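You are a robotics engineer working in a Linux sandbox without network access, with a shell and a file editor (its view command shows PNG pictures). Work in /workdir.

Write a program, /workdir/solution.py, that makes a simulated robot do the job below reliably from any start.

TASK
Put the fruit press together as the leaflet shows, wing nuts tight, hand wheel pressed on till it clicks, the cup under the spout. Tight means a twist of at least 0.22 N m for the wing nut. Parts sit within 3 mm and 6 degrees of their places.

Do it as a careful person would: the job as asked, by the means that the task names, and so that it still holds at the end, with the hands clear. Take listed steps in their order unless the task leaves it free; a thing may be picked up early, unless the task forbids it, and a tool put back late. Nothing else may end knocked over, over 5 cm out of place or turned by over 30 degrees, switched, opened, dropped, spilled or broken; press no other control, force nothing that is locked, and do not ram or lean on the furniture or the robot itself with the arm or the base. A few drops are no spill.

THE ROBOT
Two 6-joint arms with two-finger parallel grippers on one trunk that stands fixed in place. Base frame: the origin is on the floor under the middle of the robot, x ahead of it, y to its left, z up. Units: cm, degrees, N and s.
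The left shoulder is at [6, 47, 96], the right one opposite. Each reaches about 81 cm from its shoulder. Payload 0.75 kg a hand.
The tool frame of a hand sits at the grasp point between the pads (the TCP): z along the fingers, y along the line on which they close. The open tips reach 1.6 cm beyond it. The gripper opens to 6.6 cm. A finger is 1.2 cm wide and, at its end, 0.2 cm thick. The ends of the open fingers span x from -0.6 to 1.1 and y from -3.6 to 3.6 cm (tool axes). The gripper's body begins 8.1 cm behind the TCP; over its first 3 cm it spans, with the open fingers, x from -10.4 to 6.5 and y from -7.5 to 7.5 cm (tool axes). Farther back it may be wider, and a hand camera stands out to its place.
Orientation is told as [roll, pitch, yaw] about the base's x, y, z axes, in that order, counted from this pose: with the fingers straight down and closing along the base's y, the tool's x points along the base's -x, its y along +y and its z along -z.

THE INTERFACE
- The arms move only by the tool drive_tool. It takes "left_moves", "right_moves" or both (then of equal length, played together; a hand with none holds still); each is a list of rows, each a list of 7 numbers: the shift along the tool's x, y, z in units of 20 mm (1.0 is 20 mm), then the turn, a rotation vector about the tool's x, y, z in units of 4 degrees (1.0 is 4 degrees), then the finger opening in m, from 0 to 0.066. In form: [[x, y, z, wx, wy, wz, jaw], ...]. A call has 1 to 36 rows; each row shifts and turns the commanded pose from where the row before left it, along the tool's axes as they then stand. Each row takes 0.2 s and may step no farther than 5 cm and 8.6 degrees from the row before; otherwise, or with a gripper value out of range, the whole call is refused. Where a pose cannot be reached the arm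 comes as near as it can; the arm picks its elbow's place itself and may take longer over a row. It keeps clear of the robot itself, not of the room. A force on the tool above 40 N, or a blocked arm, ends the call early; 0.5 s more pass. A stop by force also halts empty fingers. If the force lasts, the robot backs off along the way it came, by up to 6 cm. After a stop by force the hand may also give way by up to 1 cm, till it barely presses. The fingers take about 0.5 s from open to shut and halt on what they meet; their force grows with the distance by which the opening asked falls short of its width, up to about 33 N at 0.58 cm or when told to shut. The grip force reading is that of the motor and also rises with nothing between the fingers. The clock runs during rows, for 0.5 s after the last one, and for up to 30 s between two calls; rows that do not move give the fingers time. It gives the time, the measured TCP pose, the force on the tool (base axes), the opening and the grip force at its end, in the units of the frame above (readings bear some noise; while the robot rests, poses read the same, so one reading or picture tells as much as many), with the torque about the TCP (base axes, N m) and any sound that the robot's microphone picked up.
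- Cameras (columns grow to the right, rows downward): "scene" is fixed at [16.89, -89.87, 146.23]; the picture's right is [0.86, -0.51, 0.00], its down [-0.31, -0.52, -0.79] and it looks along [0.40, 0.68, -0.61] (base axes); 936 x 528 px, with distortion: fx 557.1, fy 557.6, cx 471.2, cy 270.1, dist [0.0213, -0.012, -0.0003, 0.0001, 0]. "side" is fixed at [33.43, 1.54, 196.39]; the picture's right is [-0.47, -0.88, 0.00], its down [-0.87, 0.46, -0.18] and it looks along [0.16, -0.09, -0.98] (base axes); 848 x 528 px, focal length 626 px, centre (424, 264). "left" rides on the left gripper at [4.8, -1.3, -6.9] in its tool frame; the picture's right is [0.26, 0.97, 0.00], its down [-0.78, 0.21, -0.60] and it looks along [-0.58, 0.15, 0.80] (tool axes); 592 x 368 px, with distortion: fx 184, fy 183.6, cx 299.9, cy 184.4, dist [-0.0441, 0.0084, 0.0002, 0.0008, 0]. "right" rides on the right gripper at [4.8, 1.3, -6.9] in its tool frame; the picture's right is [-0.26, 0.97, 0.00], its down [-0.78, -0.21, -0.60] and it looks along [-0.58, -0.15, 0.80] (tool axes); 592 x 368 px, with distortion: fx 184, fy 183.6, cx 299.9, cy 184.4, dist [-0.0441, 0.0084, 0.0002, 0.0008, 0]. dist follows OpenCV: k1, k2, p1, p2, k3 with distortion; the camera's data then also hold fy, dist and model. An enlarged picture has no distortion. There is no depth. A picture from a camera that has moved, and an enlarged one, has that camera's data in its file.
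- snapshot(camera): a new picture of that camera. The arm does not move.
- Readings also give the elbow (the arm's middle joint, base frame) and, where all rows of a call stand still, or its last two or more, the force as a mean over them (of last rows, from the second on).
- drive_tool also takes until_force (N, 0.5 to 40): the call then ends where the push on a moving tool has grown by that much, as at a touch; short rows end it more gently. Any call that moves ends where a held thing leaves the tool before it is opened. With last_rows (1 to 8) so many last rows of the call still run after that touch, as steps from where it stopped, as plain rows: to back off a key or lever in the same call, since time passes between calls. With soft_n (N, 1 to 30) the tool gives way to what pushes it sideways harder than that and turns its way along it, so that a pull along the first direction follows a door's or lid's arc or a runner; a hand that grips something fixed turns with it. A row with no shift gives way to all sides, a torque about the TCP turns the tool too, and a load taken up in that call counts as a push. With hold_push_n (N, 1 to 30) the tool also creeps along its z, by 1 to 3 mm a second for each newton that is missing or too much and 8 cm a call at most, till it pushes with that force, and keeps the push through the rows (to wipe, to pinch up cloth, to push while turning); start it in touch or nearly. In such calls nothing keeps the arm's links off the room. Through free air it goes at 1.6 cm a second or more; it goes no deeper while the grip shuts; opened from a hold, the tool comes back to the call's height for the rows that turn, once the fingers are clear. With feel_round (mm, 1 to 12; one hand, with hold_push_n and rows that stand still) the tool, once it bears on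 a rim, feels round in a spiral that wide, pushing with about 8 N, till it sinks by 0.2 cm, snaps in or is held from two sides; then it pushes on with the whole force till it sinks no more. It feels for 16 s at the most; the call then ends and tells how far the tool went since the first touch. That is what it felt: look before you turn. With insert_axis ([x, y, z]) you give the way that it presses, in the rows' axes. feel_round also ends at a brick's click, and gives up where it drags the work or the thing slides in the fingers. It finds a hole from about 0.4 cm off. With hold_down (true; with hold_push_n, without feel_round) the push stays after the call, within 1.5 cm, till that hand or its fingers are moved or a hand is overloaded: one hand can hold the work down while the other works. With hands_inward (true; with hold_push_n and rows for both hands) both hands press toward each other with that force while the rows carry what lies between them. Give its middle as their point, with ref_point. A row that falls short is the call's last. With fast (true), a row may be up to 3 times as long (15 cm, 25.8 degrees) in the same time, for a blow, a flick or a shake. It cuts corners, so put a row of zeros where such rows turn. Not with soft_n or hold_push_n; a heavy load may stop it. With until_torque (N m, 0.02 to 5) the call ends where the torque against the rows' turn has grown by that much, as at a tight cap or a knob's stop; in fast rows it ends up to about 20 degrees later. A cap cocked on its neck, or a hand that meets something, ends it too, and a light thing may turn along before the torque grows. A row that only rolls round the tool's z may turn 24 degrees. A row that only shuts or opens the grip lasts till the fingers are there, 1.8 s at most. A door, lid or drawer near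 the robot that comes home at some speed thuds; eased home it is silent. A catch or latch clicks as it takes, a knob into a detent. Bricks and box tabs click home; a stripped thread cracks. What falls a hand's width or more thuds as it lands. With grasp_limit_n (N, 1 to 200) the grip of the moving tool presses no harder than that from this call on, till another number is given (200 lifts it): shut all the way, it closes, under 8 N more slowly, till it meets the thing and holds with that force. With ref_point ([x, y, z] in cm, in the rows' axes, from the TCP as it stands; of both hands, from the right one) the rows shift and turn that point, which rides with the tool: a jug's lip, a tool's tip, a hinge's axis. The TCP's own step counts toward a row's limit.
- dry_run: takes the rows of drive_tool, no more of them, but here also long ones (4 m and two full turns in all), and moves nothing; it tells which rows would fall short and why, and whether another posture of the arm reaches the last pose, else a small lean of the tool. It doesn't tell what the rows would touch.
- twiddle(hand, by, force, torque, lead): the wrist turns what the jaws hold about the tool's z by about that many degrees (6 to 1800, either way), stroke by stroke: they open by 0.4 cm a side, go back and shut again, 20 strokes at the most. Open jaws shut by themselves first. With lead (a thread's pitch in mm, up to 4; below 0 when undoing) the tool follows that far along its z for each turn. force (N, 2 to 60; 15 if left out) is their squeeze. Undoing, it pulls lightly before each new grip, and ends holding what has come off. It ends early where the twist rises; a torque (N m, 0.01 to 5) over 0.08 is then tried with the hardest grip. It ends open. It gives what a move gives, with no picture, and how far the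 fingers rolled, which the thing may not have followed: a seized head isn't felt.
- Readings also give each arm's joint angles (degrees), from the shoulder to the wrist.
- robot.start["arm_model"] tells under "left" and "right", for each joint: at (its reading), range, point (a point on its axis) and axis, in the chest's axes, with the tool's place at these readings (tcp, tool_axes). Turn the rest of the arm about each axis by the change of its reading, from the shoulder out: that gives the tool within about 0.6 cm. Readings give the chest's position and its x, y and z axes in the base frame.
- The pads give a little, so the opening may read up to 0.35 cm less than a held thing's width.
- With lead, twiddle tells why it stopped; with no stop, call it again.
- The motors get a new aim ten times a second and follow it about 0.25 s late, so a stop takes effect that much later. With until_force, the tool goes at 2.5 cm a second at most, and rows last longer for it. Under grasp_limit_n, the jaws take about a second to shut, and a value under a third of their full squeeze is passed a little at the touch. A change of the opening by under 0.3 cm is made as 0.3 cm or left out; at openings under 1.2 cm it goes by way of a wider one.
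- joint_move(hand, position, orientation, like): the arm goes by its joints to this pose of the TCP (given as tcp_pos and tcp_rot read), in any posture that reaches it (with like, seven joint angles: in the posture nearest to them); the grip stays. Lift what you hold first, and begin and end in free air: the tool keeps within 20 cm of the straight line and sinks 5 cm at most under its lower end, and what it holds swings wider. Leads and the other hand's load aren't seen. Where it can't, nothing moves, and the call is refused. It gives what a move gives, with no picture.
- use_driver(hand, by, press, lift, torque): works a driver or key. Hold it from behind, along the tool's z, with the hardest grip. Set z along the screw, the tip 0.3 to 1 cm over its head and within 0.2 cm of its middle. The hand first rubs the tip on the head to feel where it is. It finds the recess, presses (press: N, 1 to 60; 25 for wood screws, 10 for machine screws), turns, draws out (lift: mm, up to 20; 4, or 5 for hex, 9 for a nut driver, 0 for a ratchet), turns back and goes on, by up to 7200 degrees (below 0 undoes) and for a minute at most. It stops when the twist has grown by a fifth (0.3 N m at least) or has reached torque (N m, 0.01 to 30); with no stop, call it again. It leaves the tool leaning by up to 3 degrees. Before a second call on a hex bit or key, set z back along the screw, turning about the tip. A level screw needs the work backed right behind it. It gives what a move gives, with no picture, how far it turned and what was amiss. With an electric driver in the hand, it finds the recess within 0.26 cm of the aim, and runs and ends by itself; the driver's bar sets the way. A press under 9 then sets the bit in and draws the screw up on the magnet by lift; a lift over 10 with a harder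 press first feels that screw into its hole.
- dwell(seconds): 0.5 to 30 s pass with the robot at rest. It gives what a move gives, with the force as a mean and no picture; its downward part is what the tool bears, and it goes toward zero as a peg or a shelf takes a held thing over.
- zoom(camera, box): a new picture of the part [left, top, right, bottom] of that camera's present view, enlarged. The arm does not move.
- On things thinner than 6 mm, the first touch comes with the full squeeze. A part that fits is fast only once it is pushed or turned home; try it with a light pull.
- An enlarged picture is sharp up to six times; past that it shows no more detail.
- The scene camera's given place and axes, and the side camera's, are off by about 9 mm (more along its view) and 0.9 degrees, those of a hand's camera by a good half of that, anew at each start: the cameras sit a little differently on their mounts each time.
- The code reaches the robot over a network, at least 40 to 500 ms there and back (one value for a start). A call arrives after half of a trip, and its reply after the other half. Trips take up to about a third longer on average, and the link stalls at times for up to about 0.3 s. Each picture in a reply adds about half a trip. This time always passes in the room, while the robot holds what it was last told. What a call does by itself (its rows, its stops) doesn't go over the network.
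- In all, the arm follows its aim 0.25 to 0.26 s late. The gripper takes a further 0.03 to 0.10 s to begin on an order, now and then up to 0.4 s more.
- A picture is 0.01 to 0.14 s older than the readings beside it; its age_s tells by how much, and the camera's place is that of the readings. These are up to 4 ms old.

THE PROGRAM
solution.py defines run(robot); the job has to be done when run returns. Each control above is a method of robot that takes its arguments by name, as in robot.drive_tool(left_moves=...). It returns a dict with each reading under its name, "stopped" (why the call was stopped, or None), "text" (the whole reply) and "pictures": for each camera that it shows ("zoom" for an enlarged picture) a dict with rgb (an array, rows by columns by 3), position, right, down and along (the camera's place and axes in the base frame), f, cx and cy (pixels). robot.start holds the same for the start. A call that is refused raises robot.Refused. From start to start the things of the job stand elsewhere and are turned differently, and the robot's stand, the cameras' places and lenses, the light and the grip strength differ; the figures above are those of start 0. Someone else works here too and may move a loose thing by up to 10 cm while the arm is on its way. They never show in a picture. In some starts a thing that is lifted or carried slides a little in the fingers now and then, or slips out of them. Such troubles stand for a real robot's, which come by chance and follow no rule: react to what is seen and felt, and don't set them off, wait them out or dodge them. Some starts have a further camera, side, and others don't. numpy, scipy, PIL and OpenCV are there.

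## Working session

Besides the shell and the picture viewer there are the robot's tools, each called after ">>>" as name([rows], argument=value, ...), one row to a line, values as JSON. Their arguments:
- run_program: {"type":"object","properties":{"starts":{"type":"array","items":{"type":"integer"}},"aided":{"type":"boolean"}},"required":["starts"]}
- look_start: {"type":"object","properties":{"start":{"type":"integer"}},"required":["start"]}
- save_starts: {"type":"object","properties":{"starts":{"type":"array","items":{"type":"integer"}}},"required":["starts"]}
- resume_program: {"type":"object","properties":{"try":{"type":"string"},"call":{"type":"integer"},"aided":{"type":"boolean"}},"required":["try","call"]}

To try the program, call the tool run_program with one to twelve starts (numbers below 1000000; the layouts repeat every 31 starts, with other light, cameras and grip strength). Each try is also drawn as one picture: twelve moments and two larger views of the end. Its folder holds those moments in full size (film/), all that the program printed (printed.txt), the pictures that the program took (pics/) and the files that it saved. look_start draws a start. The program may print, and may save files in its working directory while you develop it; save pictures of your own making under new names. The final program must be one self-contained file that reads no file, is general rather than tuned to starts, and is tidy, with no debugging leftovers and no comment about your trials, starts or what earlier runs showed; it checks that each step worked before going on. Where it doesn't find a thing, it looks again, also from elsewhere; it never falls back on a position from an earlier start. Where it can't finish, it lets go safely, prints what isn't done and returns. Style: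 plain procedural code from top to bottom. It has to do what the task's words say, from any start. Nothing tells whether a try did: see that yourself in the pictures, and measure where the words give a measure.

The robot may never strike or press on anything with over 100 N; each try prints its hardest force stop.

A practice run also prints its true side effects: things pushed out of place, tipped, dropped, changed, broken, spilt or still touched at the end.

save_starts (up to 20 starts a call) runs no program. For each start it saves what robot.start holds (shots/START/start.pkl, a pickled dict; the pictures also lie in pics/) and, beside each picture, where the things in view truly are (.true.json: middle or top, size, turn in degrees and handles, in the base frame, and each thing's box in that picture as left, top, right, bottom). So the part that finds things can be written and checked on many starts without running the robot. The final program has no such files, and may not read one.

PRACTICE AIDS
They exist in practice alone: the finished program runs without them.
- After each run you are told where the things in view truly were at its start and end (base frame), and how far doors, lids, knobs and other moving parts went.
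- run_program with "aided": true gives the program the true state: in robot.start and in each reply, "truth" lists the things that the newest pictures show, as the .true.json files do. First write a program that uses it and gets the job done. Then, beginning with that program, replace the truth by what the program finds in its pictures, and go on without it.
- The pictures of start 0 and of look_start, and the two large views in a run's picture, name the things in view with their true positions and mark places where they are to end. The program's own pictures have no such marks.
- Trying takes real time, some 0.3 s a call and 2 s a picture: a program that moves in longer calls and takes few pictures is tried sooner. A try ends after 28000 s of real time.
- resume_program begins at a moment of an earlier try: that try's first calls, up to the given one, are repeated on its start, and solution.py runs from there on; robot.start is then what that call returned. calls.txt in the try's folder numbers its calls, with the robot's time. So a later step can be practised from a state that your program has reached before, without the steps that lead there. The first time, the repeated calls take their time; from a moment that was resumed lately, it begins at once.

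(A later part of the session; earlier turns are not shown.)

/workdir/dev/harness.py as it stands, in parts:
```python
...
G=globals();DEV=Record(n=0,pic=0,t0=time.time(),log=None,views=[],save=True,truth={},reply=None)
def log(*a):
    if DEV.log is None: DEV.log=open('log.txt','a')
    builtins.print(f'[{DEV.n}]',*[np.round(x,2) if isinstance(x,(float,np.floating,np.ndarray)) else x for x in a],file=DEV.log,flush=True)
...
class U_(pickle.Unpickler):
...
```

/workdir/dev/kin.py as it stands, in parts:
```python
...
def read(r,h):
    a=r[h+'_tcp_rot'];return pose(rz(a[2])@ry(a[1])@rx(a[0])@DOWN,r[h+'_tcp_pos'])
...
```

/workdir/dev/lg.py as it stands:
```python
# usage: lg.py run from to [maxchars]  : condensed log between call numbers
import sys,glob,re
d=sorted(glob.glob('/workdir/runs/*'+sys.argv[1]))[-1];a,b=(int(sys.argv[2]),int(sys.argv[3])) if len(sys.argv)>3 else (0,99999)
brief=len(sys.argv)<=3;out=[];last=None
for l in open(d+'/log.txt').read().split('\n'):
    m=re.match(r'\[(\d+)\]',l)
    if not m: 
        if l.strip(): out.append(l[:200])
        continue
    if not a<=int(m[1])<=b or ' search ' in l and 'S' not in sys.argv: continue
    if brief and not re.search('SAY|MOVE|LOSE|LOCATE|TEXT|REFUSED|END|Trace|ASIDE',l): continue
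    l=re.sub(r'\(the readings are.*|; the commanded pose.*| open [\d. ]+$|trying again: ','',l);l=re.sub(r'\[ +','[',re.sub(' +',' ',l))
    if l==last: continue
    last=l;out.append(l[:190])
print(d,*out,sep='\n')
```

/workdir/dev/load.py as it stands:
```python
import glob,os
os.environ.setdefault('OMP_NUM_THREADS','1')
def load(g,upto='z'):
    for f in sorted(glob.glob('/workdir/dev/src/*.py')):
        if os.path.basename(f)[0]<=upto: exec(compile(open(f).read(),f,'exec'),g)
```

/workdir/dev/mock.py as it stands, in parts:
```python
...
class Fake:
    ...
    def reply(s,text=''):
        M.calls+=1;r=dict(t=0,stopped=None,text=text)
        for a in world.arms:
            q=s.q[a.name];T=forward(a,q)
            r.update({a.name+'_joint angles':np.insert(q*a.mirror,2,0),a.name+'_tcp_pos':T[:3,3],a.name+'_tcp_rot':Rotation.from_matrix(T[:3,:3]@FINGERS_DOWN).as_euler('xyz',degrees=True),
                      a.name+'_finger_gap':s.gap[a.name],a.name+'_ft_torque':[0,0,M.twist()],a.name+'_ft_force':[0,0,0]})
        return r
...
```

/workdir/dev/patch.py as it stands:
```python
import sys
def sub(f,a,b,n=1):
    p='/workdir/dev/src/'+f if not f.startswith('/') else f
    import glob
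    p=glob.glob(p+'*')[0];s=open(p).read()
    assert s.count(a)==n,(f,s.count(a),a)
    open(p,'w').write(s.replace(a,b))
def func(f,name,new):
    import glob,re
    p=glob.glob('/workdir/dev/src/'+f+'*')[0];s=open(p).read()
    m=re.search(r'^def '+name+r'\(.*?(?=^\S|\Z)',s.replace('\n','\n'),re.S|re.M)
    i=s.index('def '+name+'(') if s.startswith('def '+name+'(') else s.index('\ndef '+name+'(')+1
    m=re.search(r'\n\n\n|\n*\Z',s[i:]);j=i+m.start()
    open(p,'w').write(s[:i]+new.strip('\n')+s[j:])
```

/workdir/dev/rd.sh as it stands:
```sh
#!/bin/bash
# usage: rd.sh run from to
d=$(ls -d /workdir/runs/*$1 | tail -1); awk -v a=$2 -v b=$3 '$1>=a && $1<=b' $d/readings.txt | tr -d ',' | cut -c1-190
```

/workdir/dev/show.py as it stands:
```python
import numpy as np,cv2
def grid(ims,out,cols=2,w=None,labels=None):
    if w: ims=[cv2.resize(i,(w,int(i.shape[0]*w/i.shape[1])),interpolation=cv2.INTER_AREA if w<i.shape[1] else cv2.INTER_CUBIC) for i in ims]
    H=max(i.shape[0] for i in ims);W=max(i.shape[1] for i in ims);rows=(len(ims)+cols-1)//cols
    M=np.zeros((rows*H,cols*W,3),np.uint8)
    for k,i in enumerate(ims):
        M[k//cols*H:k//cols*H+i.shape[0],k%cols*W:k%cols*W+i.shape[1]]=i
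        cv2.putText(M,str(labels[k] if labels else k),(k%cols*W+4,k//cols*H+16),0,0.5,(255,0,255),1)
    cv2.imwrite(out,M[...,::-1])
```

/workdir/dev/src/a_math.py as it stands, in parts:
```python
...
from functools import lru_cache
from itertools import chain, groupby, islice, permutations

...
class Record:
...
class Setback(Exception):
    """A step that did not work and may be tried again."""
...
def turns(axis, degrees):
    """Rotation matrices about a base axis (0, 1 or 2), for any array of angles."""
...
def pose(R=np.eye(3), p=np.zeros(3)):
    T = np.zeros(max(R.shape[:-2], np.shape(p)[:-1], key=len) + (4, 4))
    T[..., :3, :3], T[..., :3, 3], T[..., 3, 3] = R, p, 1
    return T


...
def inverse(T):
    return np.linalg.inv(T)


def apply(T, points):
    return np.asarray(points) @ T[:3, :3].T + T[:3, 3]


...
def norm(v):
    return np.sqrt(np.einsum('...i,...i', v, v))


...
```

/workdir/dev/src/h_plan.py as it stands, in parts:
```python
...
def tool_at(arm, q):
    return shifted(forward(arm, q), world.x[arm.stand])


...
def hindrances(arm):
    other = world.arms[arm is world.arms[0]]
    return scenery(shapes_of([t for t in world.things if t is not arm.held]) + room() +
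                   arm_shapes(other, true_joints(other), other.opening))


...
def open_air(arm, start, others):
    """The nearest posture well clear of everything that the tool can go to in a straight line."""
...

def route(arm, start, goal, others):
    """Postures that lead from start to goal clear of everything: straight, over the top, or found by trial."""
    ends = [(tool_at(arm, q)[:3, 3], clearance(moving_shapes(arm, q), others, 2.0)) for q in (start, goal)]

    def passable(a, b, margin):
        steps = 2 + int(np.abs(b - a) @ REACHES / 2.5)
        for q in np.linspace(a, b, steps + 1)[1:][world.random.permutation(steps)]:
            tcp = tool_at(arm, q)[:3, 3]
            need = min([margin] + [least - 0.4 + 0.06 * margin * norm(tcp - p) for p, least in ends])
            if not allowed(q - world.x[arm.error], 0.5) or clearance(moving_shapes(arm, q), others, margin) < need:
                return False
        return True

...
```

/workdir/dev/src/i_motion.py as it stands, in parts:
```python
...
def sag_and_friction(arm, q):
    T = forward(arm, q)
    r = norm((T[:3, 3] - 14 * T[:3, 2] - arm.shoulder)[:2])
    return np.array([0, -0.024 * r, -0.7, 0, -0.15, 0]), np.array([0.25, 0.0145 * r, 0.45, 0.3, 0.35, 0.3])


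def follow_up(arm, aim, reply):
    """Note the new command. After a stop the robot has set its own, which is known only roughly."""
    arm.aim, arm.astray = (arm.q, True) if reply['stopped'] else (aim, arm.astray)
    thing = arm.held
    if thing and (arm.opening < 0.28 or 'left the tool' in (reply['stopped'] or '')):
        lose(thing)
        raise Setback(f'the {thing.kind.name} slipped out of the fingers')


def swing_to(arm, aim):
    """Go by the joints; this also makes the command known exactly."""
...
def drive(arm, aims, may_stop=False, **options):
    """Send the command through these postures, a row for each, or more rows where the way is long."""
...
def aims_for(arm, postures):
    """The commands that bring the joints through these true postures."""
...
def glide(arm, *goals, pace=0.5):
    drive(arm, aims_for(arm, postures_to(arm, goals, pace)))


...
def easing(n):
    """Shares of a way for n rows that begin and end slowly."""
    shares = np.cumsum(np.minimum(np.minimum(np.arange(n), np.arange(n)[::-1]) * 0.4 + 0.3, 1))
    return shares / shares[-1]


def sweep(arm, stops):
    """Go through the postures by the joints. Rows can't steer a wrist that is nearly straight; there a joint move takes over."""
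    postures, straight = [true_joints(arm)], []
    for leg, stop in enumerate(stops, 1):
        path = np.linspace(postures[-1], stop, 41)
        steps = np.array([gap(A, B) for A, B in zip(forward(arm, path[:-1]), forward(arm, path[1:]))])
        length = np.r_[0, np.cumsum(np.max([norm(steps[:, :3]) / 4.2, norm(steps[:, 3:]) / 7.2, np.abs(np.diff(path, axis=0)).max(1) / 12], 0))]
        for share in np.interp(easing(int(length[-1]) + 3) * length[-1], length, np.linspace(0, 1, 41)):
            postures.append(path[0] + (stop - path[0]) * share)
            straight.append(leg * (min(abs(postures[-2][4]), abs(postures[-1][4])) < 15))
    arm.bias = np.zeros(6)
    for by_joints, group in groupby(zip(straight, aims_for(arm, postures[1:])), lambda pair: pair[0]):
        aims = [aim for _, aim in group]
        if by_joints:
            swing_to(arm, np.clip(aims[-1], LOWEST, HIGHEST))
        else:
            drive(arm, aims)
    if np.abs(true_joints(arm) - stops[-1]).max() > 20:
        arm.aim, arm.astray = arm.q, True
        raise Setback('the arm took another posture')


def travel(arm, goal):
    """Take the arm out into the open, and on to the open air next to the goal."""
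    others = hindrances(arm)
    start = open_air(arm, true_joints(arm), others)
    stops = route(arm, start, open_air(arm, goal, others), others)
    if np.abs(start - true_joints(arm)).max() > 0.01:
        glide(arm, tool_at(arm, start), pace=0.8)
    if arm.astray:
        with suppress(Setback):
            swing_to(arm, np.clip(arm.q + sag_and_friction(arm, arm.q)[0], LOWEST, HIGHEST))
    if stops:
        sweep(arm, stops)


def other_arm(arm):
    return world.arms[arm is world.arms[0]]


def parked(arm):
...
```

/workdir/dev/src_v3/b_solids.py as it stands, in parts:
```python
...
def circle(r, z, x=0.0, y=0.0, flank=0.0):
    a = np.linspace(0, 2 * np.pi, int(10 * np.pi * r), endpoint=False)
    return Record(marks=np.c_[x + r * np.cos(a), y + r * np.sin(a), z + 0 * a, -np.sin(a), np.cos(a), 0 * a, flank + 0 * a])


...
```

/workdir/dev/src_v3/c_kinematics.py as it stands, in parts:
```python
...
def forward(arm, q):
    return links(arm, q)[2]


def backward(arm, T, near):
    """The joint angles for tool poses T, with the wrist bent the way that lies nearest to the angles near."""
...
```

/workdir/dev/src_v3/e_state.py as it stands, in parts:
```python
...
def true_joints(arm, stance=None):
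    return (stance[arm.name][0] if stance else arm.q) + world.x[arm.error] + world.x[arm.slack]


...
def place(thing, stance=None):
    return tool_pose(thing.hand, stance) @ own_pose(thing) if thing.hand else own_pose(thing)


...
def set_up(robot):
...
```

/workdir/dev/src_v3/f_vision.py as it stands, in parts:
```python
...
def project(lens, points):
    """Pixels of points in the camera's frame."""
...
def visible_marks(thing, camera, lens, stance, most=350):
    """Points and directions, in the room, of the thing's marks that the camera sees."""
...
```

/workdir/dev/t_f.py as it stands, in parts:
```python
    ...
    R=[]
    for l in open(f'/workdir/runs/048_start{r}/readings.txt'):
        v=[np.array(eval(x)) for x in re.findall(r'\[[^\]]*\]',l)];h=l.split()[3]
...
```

```bash
cd /workdir/runs; grep -h REFUSED 049_*/log.txt | sed 's/^\[[0-9]*\] //; s/[-0-9.]\+/N/g' | sort | uniq -c | sort -rn | cut -c1-260; grep -h REFUSED 049_start71/log.txt | head -2; sort -k2 -n /tmp/mon.txt | tail -1; grep -h END 049_*/log.txt | tr '\n' ' '; tail -5 049_start71/calls.txt | cut -c1-250
```

```text
     78 REFUSED joint_move it found no way there; nothing moved
[63] REFUSED joint_move it found no way there; nothing moved
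[63] REFUSED joint_move it found no way there; nothing moved
[1194] END real 3452 cpu 282 [725] END real 2179 cpu 208 [963] END real 3204 cpu 341 [905] END real 2505 cpu 267 [65] END real 450 cpu 71 [524] END real 1977 cpu 276 [1120] END real 3164 cpu 375 [939] END real 2851 cpu 337 [799] END real 4648 cpu 2104 [473] END real 1798 cpu 154 [555] END real 1707 cpu 184 61 120.0 s drive_tool
62 120.2 s zoom
63 121.8 s drive_tool
64 125.3 s joint_move
65 127.4 s drive_toolsort: cannot read: /tmp/mon.txt: No such file or directory
```

```bash
cd /workdir/dev; cat > t_a.py <<'E'
from harness import *
import re
set_up(Record(start=pickle.load(open('/workdir/shots/0/start.pkl','rb'))))
def parse(l):
    w=l.replace(',','').replace('[',' ').replace(']',' ').split()
    p=list(map(float,w[4:7]));r,pi,y=map(float,w[7:10]);return int(w[0]),w[2],w[3],pose(turns(2,y)@turns(1,pi)@turns(0,r)@FINGERS_DOWN,p),float(w[17])
ok=[];bad=[]
for d in sorted(glob.glob('/workdir/runs/049_*')):
    R=[parse(l) for l in open(d+'/readings.txt')];ref={int(m[1]) for m in re.finditer(r'\[(\d+)\] REFUSED',open(d+'/log.txt').read())}
    q={'r':PARK,'l':PARK}
    for n,who,h,T,g in R:
        arm=world.arms[h=='l'];last=q[h];q[h]=backward(arm,T,last)
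        if who.startswith('swing_to<sweep'): ok.append(f'{last.round()}>{q[h].round()} g{g}')
        if n in ref: bad.append(f'{d[-2:]} {n} {who[:22]} {h}{q[h].round()} g{g}')
np.random.seed(0);import builtins
builtins.print(len(ok),*[re.sub(r'\. *',' ',x) for x in np.random.permutation(ok)[:12]],sep='\n');builtins.print(len(bad),*[re.sub(r'\. *',' ',x) for x in np.random.permutation(bad)[:14]],sep='\n')
E
python t_a.py
```

```text
98
[-49 10 104 -26 14 65 ]>[-53 19 102 -40 -19 53 ] g3 4
[-49 18 110 -36 -14 -16 ]>[-29 -6 110 -22 21 -8 ] g3 55
[ 29 -5 114 9 18 -28 ]>[ 48 17 117 15 -18 -47 ] g2 38
[-12 3 105 18 15 -14 ]>[-18 28 103 28 -18 -23 ] g3 7
[ -5 18 109 -46 -17 30 ]>[ -3 16 107 -45 -16 29 ] g2 69
[-31 6 143 11 -19 -10 ]>[-30 -0 134 16 -5 -17 ] g1 48
[  1 -17 127 -0 26 -0 ]>[  1 4 143 1 -16 -3 ] g4 0
[ -4 18 116 -12 -21 6 ]>[ -4 1 97 18 17 -20 ] g2 69
[-47 23 112 -3 -19 -44 ]>[-28 -4 111 -1 18 -26 ] g2 41
[-11 21 102 -28 -17 21 ]>[-10 15 113 -79 -15 69 ] g2 69
[-27 -4 111 -2 18 -26 ]>[-47 22 113 -4 -20 -44 ] g2 41
[ 13 -0 147 21 -24 -4 ]>[  7 -20 129 11 23 -3 ] g3 98
68
64 700 sweep<travel<near<deli l[-29 32 66 83 -17 -57 ] g0 88
79 846 sweep<travel<near<deli l[-30 18 86 -75 -17 62 ] g2 68
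68 175 sweep<travel<near<deli r[ 13 20 120 31 -19 -17 ] g2 69
82 637 sweep<travel<near<deli l[-40 5 112 -83 -15 67 ] g2 67
79 133 sweep<travel<near<deli l[ -9 16 141 -12 -20 7 ] g1 46
64 626 sweep<travel<near<deli l[-26 32 69 85 -24 -58 ] g0 88
88 209 sweep<travel<near<deli r[ 16 14 113 48 -15 -29 ] g2 67
84 426 sweep<travel<near<deli r[ 19 -14 134 105 -16 -93 ] g2 68
79 226 sweep<travel<near<deli l[-11 22 99 -18 -17 11 ] g2 69
68 714 sweep<travel<near<deli l[-33 11 111 -48 -18 34 ] g2 69
64 530 sweep<travel<near<deli l[-27 29 73 83 -20 -58 ] g0 88
74 752 swing_to<sweep<travel< l[ -22 26 88 103 -15 -101 ] g1 37
88 244 sweep<travel<near<deli r[ 17 23 108 33 -18 -14 ] g2 71
72 499 sweep<travel<near<deli l[ -34 12 97 -115 -18 106 ] g2 69
```

```bash
cd /workdir/dev; cat > p4.py <<'E'
from patch import *
sub('a_','import chain, groupby,','import chain,')
func('i_','sweep','''
def sweep(arm, stops):
    """Go through the postures by the joints, easing into and out of each."""
    postures = [true_joints(arm)]
    for stop in stops:
        path = joint_path(postures[-1], stop, 60)
        steps = np.array([gap(A, B) for A, B in zip(forward(arm, path[:-1]), forward(arm, path[1:]))])
        length = np.r_[0, np.cumsum(np.max([norm(steps[:, :3]) / 4.2, norm(steps[:, 3:]) / 7.2, np.abs(np.diff(path, axis=0)).max(1) / 12], 0))]
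        postures.extend(np.array([np.interp(easing(int(length[-1]) + 3) * length[-1], length, angles) for angles in path.T]).T)
    arm.bias = np.zeros(6)
    drive(arm, aims_for(arm, postures[1:]))
''')
func('i_','travel','''
def travel(arm, goal):
    """Take the arm out into the open, and on to the open air next to the goal."""
    for _ in range(3):
        others = hindrances(arm)
        start = open_air(arm, true_joints(arm), others)
        stops = route(arm, start, open_air(arm, goal, others), others)
        if np.abs(start - true_joints(arm)).max() > 0.01:
            glide(arm, tool_at(arm, start), pace=0.8)
        if arm.astray:
            with suppress(Setback):
                swing_to(arm, np.clip(arm.q + sag_and_friction(arm, arm.q)[0], LOWEST, HIGHEST))
        if stops:
            sweep(arm, stops)
        if not stops or np.abs(true_joints(arm) - stops[-1]).max() < 20:
            return
    raise Setback('the arm took another posture')
''')
sub('i_',"""    arm.aim, arm.astray = (arm.q, True) if reply['stopped'] else (aim, arm.astray)
""","""    if np.abs(aim - arm.q).max() > 90:
        aim = backward(arm, forward(arm, aim), arm.q)
    arm.aim, arm.astray = (arm.q, True) if reply['stopped'] else (aim, arm.astray)
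""")
sub('h_','''def route(arm, start, goal, others):''','''def joint_path(a, b, steps):
    """Postures from a to b. Where the wrist passes through straight the forearm can't be steered, so it stops rolling."""
    shares = np.linspace(0, 1, steps + 1)
    path = a + np.outer(shares, b - a)
    if a[4] * b[4] < 0:
        free = np.cumsum(np.r_[0, 0.02 + np.clip(np.abs(path[1:, 4] + path[:-1, 4]) / 16 - 1, 0, 1)])
        lag = (shares - free / free[-1]) * (b[3] - a[3])
        path += np.outer(lag, [0, 0, 0, -1, 0, 1])
    return path


def route(arm, start, goal, others):''')
sub('h_',"""        for q in np.linspace(a, b, steps + 1)[1:][world.random.permutation(steps)]:
""","""        if min(abs(a[4]), abs(b[4])) < 10 and abs(b[3] - a[3]) > 30 + 2 * abs(b[4] - a[4]) or a[4] * b[4] < 0 and abs(b[4] - a[4]) < 20 < abs(b[3] - a[3]):
            return False
        for q in joint_path(a, b, steps)[1:][world.random.permutation(steps)]:
""")
E
python p4.py; for s in 63 65; do python lg.py 049_start$s | grep -v "MOVE stave\|REFUSED" | tail -22 | cut -c1-130; done
```

```text
[843] SAY the arm met something on its way
[867] TEXT drive_tool stopped in row 1 (left hand): the held thing left the tool
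[867] SAY the arm met something on its way
[954] MOVE nut right 90w cost 5.6 [34.19 -37.25] direct idx 0
[972] SAY the robot refused a move
[972] PUT ASIDE
[986] MOVE nut right 90w cost 4.0 [40.04 -44.16] direct idx 0
[1016] LOSE nut [50.77 -4.9 94.62]
[1016] SAY the nut slipped out of the fingers
[1031] LOCATE nut True [46.37 -7.89 76.22]
[1031] SAY no arm can bring the nut to its place
[1042] LOSE nut [46.37 -7.89 76.22]
[1108] LOCATE nut False [50. -1.63 74.84]
[1108] SAY no nut was found
[1138] LOCATE nut False [49.43 12.32 74.84]
[1138] SAY no nut was found
[1164] LOCATE nut False [45.67 15.68 75.26]
[1164] SAY no nut was found
[1192] LOCATE nut False [45.69 15.66 75.26]
[1192] SAY no nut was found
[1192] SAY giving up: the nut could not be put in its place; not done: the right wing nut, the hand wheel, the cup
[1194] END real 3452 cpu 282
[736] LOSE nut [50.12 4.49 94.48]
[736] SAY the nut slipped out of the fingers
[740] SAY the robot refused a move
[771] LOCATE nut True [32.28 27.17 74.84]
[836] LOCATE nut False [50.29 -16.95 74. ]
[836] MOVE nut left 90w cost 4.4 [32.28 27.17] direct idx 0
[853] TEXT drive_tool stopped in row 3 (left hand): the held thing left the tool
[853] LOSE nut [48.12 1.33 98.53]
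[853] SAY the nut slipped out of the fingers
[882] LOCATE nut True [54.7 6.99 74. ]
[944] LOCATE nut True [34.96 23.82 74. ]
[944] MOVE nut left 50w cost 15.3 [34.96 23.82] relay [47.82 44.16] idx 0
[961] SAY the robot refused a move
[961] PUT ASIDE
[962] SAY the robot refused a move
[962] PUT ASIDE
[963] SAY the robot refused a move
[963] PUT ASIDE
[963] SAY the robot refused a move
[963] SAY giving up: the nut could not be put in its place; not done: the left wing nut, the right wing nut, the hand wheel, the c
[963] PUT ASIDE
[963] END real 3204 cpu 341
```

```bash
cd /workdir/dev; python lg.py 049_start63 986 1016 | cut -c1-140; ./rd.sh 049_start63 996 1016 | cut -c1-135 | awk '{$2="";print}'; python lg.py 049_start65 700 736 | cut -c1-140;  ./rd.sh 049_start65 729 736 | cut -c1-135;  python lg.py 049_start65 837 853 | cut -c1-140; ./rd.sh 049_start65 846 853 | cut -c1-150
```

```text
/workdir/runs/049_start63
[986] MOVE nut right 90w cost 4.0 [40.04 -44.16] direct idx 0
[997] held 3.42 [-0.06 -0.01 -0.11 -0.04 -0.25 0.26]
[1004] seat look True right doubt [-0.02 -0.05 -0. ] 
[1010] misfit side nut 127 q0.38 s0.3 [-0. 0. -0. 0.05 -0.01 -0.16]
[1010] seat look True scene right side doubt [-0.01 -0.02 0.01] 
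[1014] peck False [0.18 -0.08 -0.23]
[1016] LOSE nut [50.77 -4.9 94.62]
[1016] SAY the nut slipped out of the fingers
996  run_up<settle<grasp<carry<install r [41.6 -44.42 75.94] [1.1 0.1 3.7] F [1.6 -0.6 2.2] [-0.02 0.06 0.01] 4.98
997  set_jaws<grasp<carry<install<fasten r [41.48 -44.38 75.93] [1.0 0.4 3.9] F [-0.1 -0.6 0.3] [0.01 -0.06 0.03] 3.42
998  draw_out<carry<install<fasten<run r [41.16 -44.43 78.97] [1.1 1.4 4.1] F [-0.5 1.2 -4.2] [0.07 -0.05 0.01] 3.42
1000  sweep<travel<near<deliver<carry<install r [57.46 -37.13 89.13] [-8.3 -38.1 17.2] F [-4.3 -1.5 1.6] [-0.04 0.08 0.0] 3.42
1001  swing_to<sweep<travel<near<deliver<carry<install r [61.24 -23.64 94.21] [-4.4 -65.7 35.0] F [-5.1 -2.5 1.5] [-0.05 0.04 -0.
1002  sweep<travel<near<deliver<carry<install r [51.08 -6.34 98.42] [94.0 -85.3 -20.6] F [-6.3 -3.6 0.6] [-0.07 -0.05 -0.06] 3.42
1003  rest<near<deliver<carry<install r [51.11 -6.36 98.37] [91.8 -85.3 -18.4] F [-1.8 -1.8 0.2] [0.07 0.0 0.02] 3.42
1005  glide<deliver<carry<install<fasten r [51.08 -6.46 97.98] [111.2 -85.5 -37.6] F [1.5 1.2 2.4] [-0.1 0.07 -0.01] 3.42
1006  run_up<settle<thread_in<deliver<carry<install r [51.02 -6.35 96.86] [110.8 -85.3 -37.1] F [-0.1 0.8 2.2] [-0.08 0.05 -0.04]
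1007  rest<take_aim<thread_in<deliver<carry<install r [50.98 -6.34 96.76] [108.3 -85.5 -34.5] F [-1.1 -0.2 -0.9] [0.07 -0.06 0.02
1011  run_up<settle<thread_in<deliver<carry<install r [50.95 -6.62 96.7] [105.0 -85.1 -31.6] F [2.4 2.2 0.8] [-0.12 0.05 -0.03] 3
1012  run_up<peck<thread_in<deliver<carry r [50.86 -6.47 96.29] [108.3 -84.4 -34.3] F [-13.7 -7.7 7.2] [-0.46 0.33 -1.02] 1.71
1013  run_up<peck<thread_in<deliver<carry r [50.84 -6.49 96.29] [111.1 -85.0 -37.1] F [-14.6 -9.2 6.8] [-0.39 0.21 -0.95] 1.71
1014  run_up<peck<thread_in<deliver<carry r [50.83 -6.52 96.28] [111.3 -85.1 -37.1] F [-15.3 -10.0 6.2] [-0.22 0.12 -0.82] 1.68
1015  draw_out<thread_in<deliver<carry<install r [50.79 -6.56 96.27] [96.6 -85.2 -22.2] F [-5.0 -3.5 -4.0] [-0.09 -0.11 -0.87] 1.
1016  run_up<settle<thread_in<deliver<carry<install r [51.39 -6.87 96.72] [102.6 -84.8 -29.3] F [1.7 1.4 1.3] [0.02 0.03 0.07] 0.
/workdir/runs/049_start65
[709] held 3.44 [-0.08 0.1 0.04 -0.35 -0.27 -0.24]
[716] seat look True left doubt [-0.09 -0.01 -0. ] 
[722] seat look True scene left side doubt [-0.01 -0.01 0.01] 
[726] peck False [-0.11 -0. -0.34]
[732] misfit scene nut 59 q0.18 s1.5 [-0.04 0. -0.11 0.33 1.41 -0.08]
[732] misfit side nut 80 q0.30 s2.6 [-0.14 0.01 -0.03 -0.2 -0.19 -0.06]
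[732] misfit scene nut 49 q0.38 s1.3 [-0.47 0.13 0.05 1.94 6.87 -0.3 ]
[732] misfit side nut 79 q0.27 s1.4 [-0.11 -0. -0.03 -0.1 -0.31 -0.05]
[732] seat look False scene left side doubt [-0.08 0. -0.01] 
[735] seat look True right doubt [-0.02 0. 0. ] 
[736] LOSE nut [50.12 4.49 94.48]
[736] SAY the nut slipped out of the fingers
729 1537.1 rest<take_aim<thread_in<deliver<carry<install l [47.8 5.58 97.43] [-109.4 -86.0 97.5] F [1.4 -0.2 -0.3] [0.08 0.1 -0.03] 1.2
733 1544.8 sweep<travel<watch<take_aim<thread_in<deliver r [54.78 -11.84 101.69] [-9.4 -64.4 111.0] F [-8.0 -2.9 -0.4] [-0.12 0.05 0.01
734 1546.2 rest<watch<take_aim<thread_in<deliver<carry r [54.83 -11.9 101.64] [-9.8 -63.7 111.4] F [1.5 0.5 -0.6] [0.07 -0.03 0.11] 5.0
736 1549.7 run_up<settle<thread_in<deliver<carry<install l [48.36 5.81 97.66] [-102.0 -86.7 90.4] F [0.7 0.4 1.4] [0.03 0.12 -0.03] 0.1
/workdir/runs/049_start65
[848] held 3.4 [0.04 0.12 0.03 -0.31 0.03 -0.25]
[853] TEXT drive_tool stopped in row 3 (left hand): the held thing left the tool
[853] LOSE nut [48.12 1.33 98.53]
[853] SAY the nut slipped out of the fingers
846 1767.7 run_up<settle<grasp<carry<install l [31.0 25.33 76.24] [3.6 0.0 -130.5] F [1.2 -1.2 1.7] [0.02 0.03 0.03] 5.0 
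847 1770.4 run_up<settle<grasp<carry<install l [30.69 25.51 76.18] [2.8 0.1 -130.8] F [-0.1 1.3 1.4] [0.09 0.08 0.03] 5.0 
848 1772.0 set_jaws<grasp<carry<install<fasten l [30.68 25.52 76.21] [2.7 0.1 -130.8] F [-1.0 1.7 -0.4] [-0.08 -0.07 0.07] 3.4 
849 1774.6 draw_out<carry<install<fasten<run l [30.7 25.51 79.26] [2.2 0.1 -130.9] F [-0.6 0.7 -4.2] [-0.08 -0.03 -0.01] 3.4 
851 1780.2 sweep<travel<near<deliver<carry<install l [40.08 4.68 99.83] [38.0 -40.3 -106.7] F [-4.0 3.4 0.2] [0.06 0.09 -0.04] 3.4 
852 1782.0 swing_to<sweep<travel<near<deliver<carry<install l [45.07 1.71 101.13] [47.2 -65.7 -90.3] F [-3.3 5.0 1.4] [0.06 0.07 -0.07] 3.4 
853 1783.9 sweep<travel<near<deliver<carry<install l [46.57 2.16 101.4] [49.5 -75.7 -83.0] F [-0.4 -0.1 -0.6] [-0.04 -0.02 0.05] 0.0 stopped in row 3 
```

```bash
cd /workdir/dev; cat > rv.py <<'E'
# recorded looks: load_rec(path) restores the world before the look; usage: rv.py run from to [cols w] -> pics/tmp.jpg
from harness import *
from show import grid
import io
DEV.log=open('/dev/null','w');DEV.bad=False
def recs(run,a=0,b=99999,kind='*'):
    d=sorted(glob.glob('/workdir/runs/*'+run))[-1]
    return sorted([f for f in glob.glob(d+f'/rec/*_{kind}.pkl') if a<=int(os.path.basename(f).split('_')[0])<=b],key=lambda f:int(os.path.basename(f).split('_')[0]))
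def unslim(s):
    cam=next(c for c in world.cameras if c.name==s.camera);rgb=cv2.imdecode(s.png,1)
    v=G['_mv'](cam,dict(rgb=rgb,f=1,cx=0,cy=0));v.lens,v.stance,v.rgb,v.things,v.n=s.lens,s.stance,rgb,[],0;return v
def load_rec(f,views=True):
    r=Record(**U_(open(f,'rb')).load());w,r.args=U_(io.BytesIO(r.state)).load();vars(world).update(w);r.n=int(os.path.basename(f).split('_')[0]);r.name=f.split('/')[-3][9:]+':'+str(r.n)
    if views: r.views=[unslim(s) for s in r.views]
    return r
def dots(im,v,things,col):
    for t in things:
        P,D=visible_marks(t,v.camera,v.lens,v.stance,500)
        for u in project(v.lens,apply(inverse(place(v.camera,v.stance)),P)): cv2.circle(im,(int(u[0]*16),int(u[1]*16)),14,col,-1,cv2.LINE_AA,4)
if __name__=='__main__':
    ims=[];lab=[]
    for f in recs(sys.argv[1],int(sys.argv[2]),int(sys.argv[3])):
        r=load_rec(f);x0=world.x
        for v in r.views:
            if os.environ.get('K') and v.camera.name not in os.environ['K'].split(','): continue
            im=v.rgb.copy();th=[r.args[0]] if r.args[0].kind else []
            if not os.environ.get('RAW') and f.endswith('look.pkl'):
                world.x=x0;dots(im,v,th,(255,0,255));world.x=r.after[0];dots(im,v,th,(0,255,0))
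            ims.append(im);lab.append(f'{r.n} {v.camera.name} {r.stack[-2]} {r.result}')
    grid(ims[:12],'/workdir/pics/tmp.jpg',cols=int(sys.argv[4]) if len(sys.argv)>4 else 3,w=int(sys.argv[5]) if len(sys.argv)>5 else 500,labels=lab[:12])
E
RAW=1 python rv.py 049_start65 715 735 3 520; du -sh /workdir/runs/049_start65/rec; ./rd.sh 049_start65 722 728 | cut -c1-150
```

```text
167M	/workdir/runs/049_start65/rec
723 1523.2 run_up<settle<thread_in<deliver<carry<install l [47.99 5.86 97.48] [-111.9 -85.8 100.1] F [1.3 -1.1 2.8] [0.06 0.06 0.01] 3.44 
724 1525.9 run_up<peck<thread_in<deliver<carry l [48.15 5.86 97.11] [-126.6 -85.1 114.8] F [-2.4 4.0 7.5] [0.18 0.21 -0.56] 1.37 
725 1528.7 run_up<peck<thread_in<deliver<carry l [48.14 5.86 97.13] [-125.3 -85.3 113.4] F [1.0 1.8 6.1] [0.14 0.17 -0.56] 1.37 
726 1531.6 run_up<peck<thread_in<deliver<carry l [48.12 5.85 97.19] [-124.1 -85.2 112.2] F [2.1 -0.4 6.2] [0.07 0.06 -0.06] 1.29 
727 1533.0 draw_out<thread_in<deliver<carry<install l [48.15 5.84 97.29] [-118.4 -85.9 106.5] F [7.2 -6.8 -6.7] [-0.08 -0.17 0.05] 1.29 
728 1535.7 run_up<settle<thread_in<deliver<carry<install l [47.85 5.73 97.48] [-110.1 -85.8 98.7] F [0.2 -0.4 1.9] [0.07 0.13 -0.04] 1.29 
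```

View /workdir/pics/tmp.jpg

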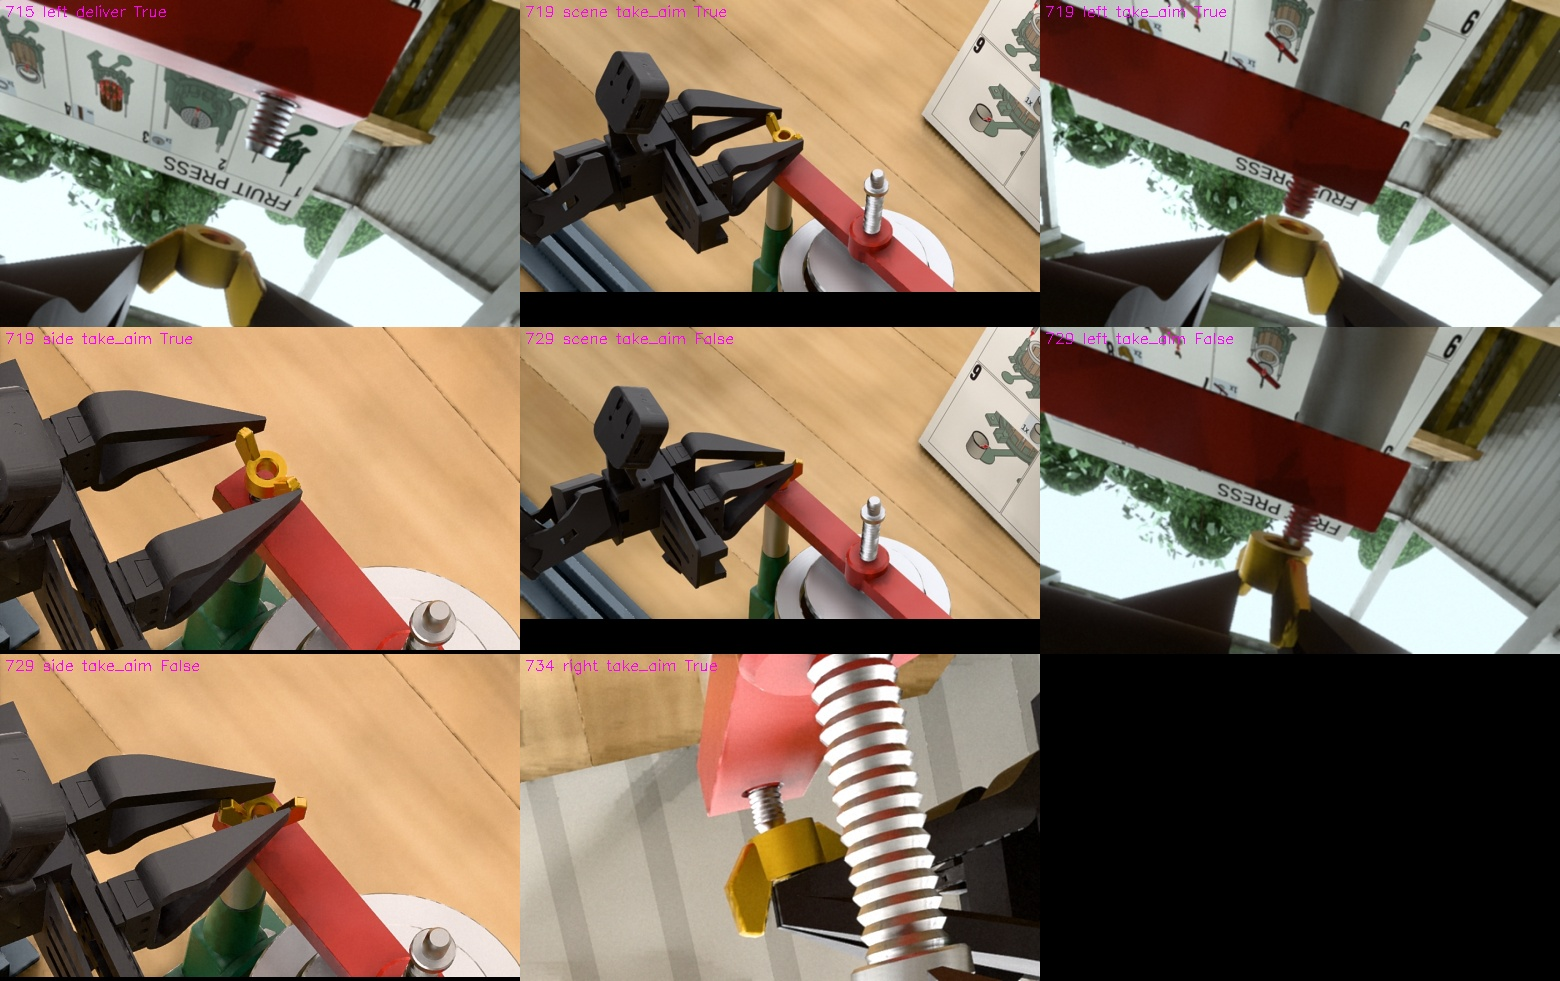

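```bash
cd /workdir; ls; ls dev dev/src; wc -l dev/src/*.py; cat dev/cfg.py; cat solution.py; free -m; ps aux --sort=-%mem | head -5
```

```text
dev
mont.py
ortho.py
pics
runs
shots
solution.py
start0
stats.py
dev:
__pycache__
b_patch.py
b_solids_old.py
bad.py
cam.py
cfg.py
cols.py
cover.py
dbg.py
exp1.py
exp10.py
exp11.py
exp12.py
exp13.py
exp14.py
exp15.py
exp16.py
exp17.py
exp18.py
exp2.py
exp3.py
exp4.py
exp5.py
exp6.py
exp7.py
exp8.py
exp9.py
exp_util.py
fitfing.py
full.py
harness.py
kin.py
lay_a.pkl
lay_b.pkl
layouts.py
lg.py
load.py
log.txt
m2.pkl
m3.pkl
meas1.py
meas2.py
meas3.py
meas4.py
meas5.py
mock.py
modelfit.py
models0.py
mon.sh
p1.py
p2.py
p3.py
p4.py
patch.py
pk.py
q.sh
rd.sh
rv.py
sh.py
show.py
src
src_v1
src_v2
src_v3
t_a.py
t_arm.py
t_f.py
t_mf.py
t_nut.py
t_nutfit.py
t_plan.py
t_pock.py
t_search.py
t_tilt.py
t_why.py
tri.py
vis0.py
why.py

dev/src:
a_math.py
b_solids.py
c_kinematics.py
d_parts.py
e_state.py
f_vision.py
g_search.py
h_plan.py
i_motion.py
j_look.py
k_handle.py
l_fasten.py
m_job.py
   92 dev/src/a_math.py
  160 dev/src/b_solids.py
   63 dev/src/c_kinematics.py
  109 dev/src/d_parts.py
  129 dev/src/e_state.py
  151 dev/src/f_vision.py
   96 dev/src/g_search.py
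  424 dev/src/h_plan.py
  162 dev/src/i_motion.py
  186 dev/src/j_look.py
  266 dev/src/k_handle.py
  132 dev/src/l_fasten.py
  136 dev/src/m_job.py
 2106 total
import sys; sys.path.insert(0,'/workdir/dev')
from full import run
               total        used        free      shared  buff/cache   available
Mem:            3984         380        3396          13         450        3604
Swap:              0           0           0
USER       PID %CPU %MEM    VSZ   RSS TTY      STAT START   TIME COMMAND
root         1  0.4  0.3  66328 13960 ?        S<Ll 07:24   2:42 /process_api --firecracker-init --addr 0.0.0.0:2024 --max-ws-buffer-size 32768 --block-local-connections --log-vsock-port 5002 --control-vsock-port 5001 --listen-vsock-port 2024 --tcp-readiness-only --auth-required
agent      446  0.0  0.1   6140  5088 ?        Ss   07:24   0:01 bash /dev/fd/3
agent     9678  0.0  0.1   7112  4208 ?        R    17:33   0:00 ps aux --sort=-%mem
```

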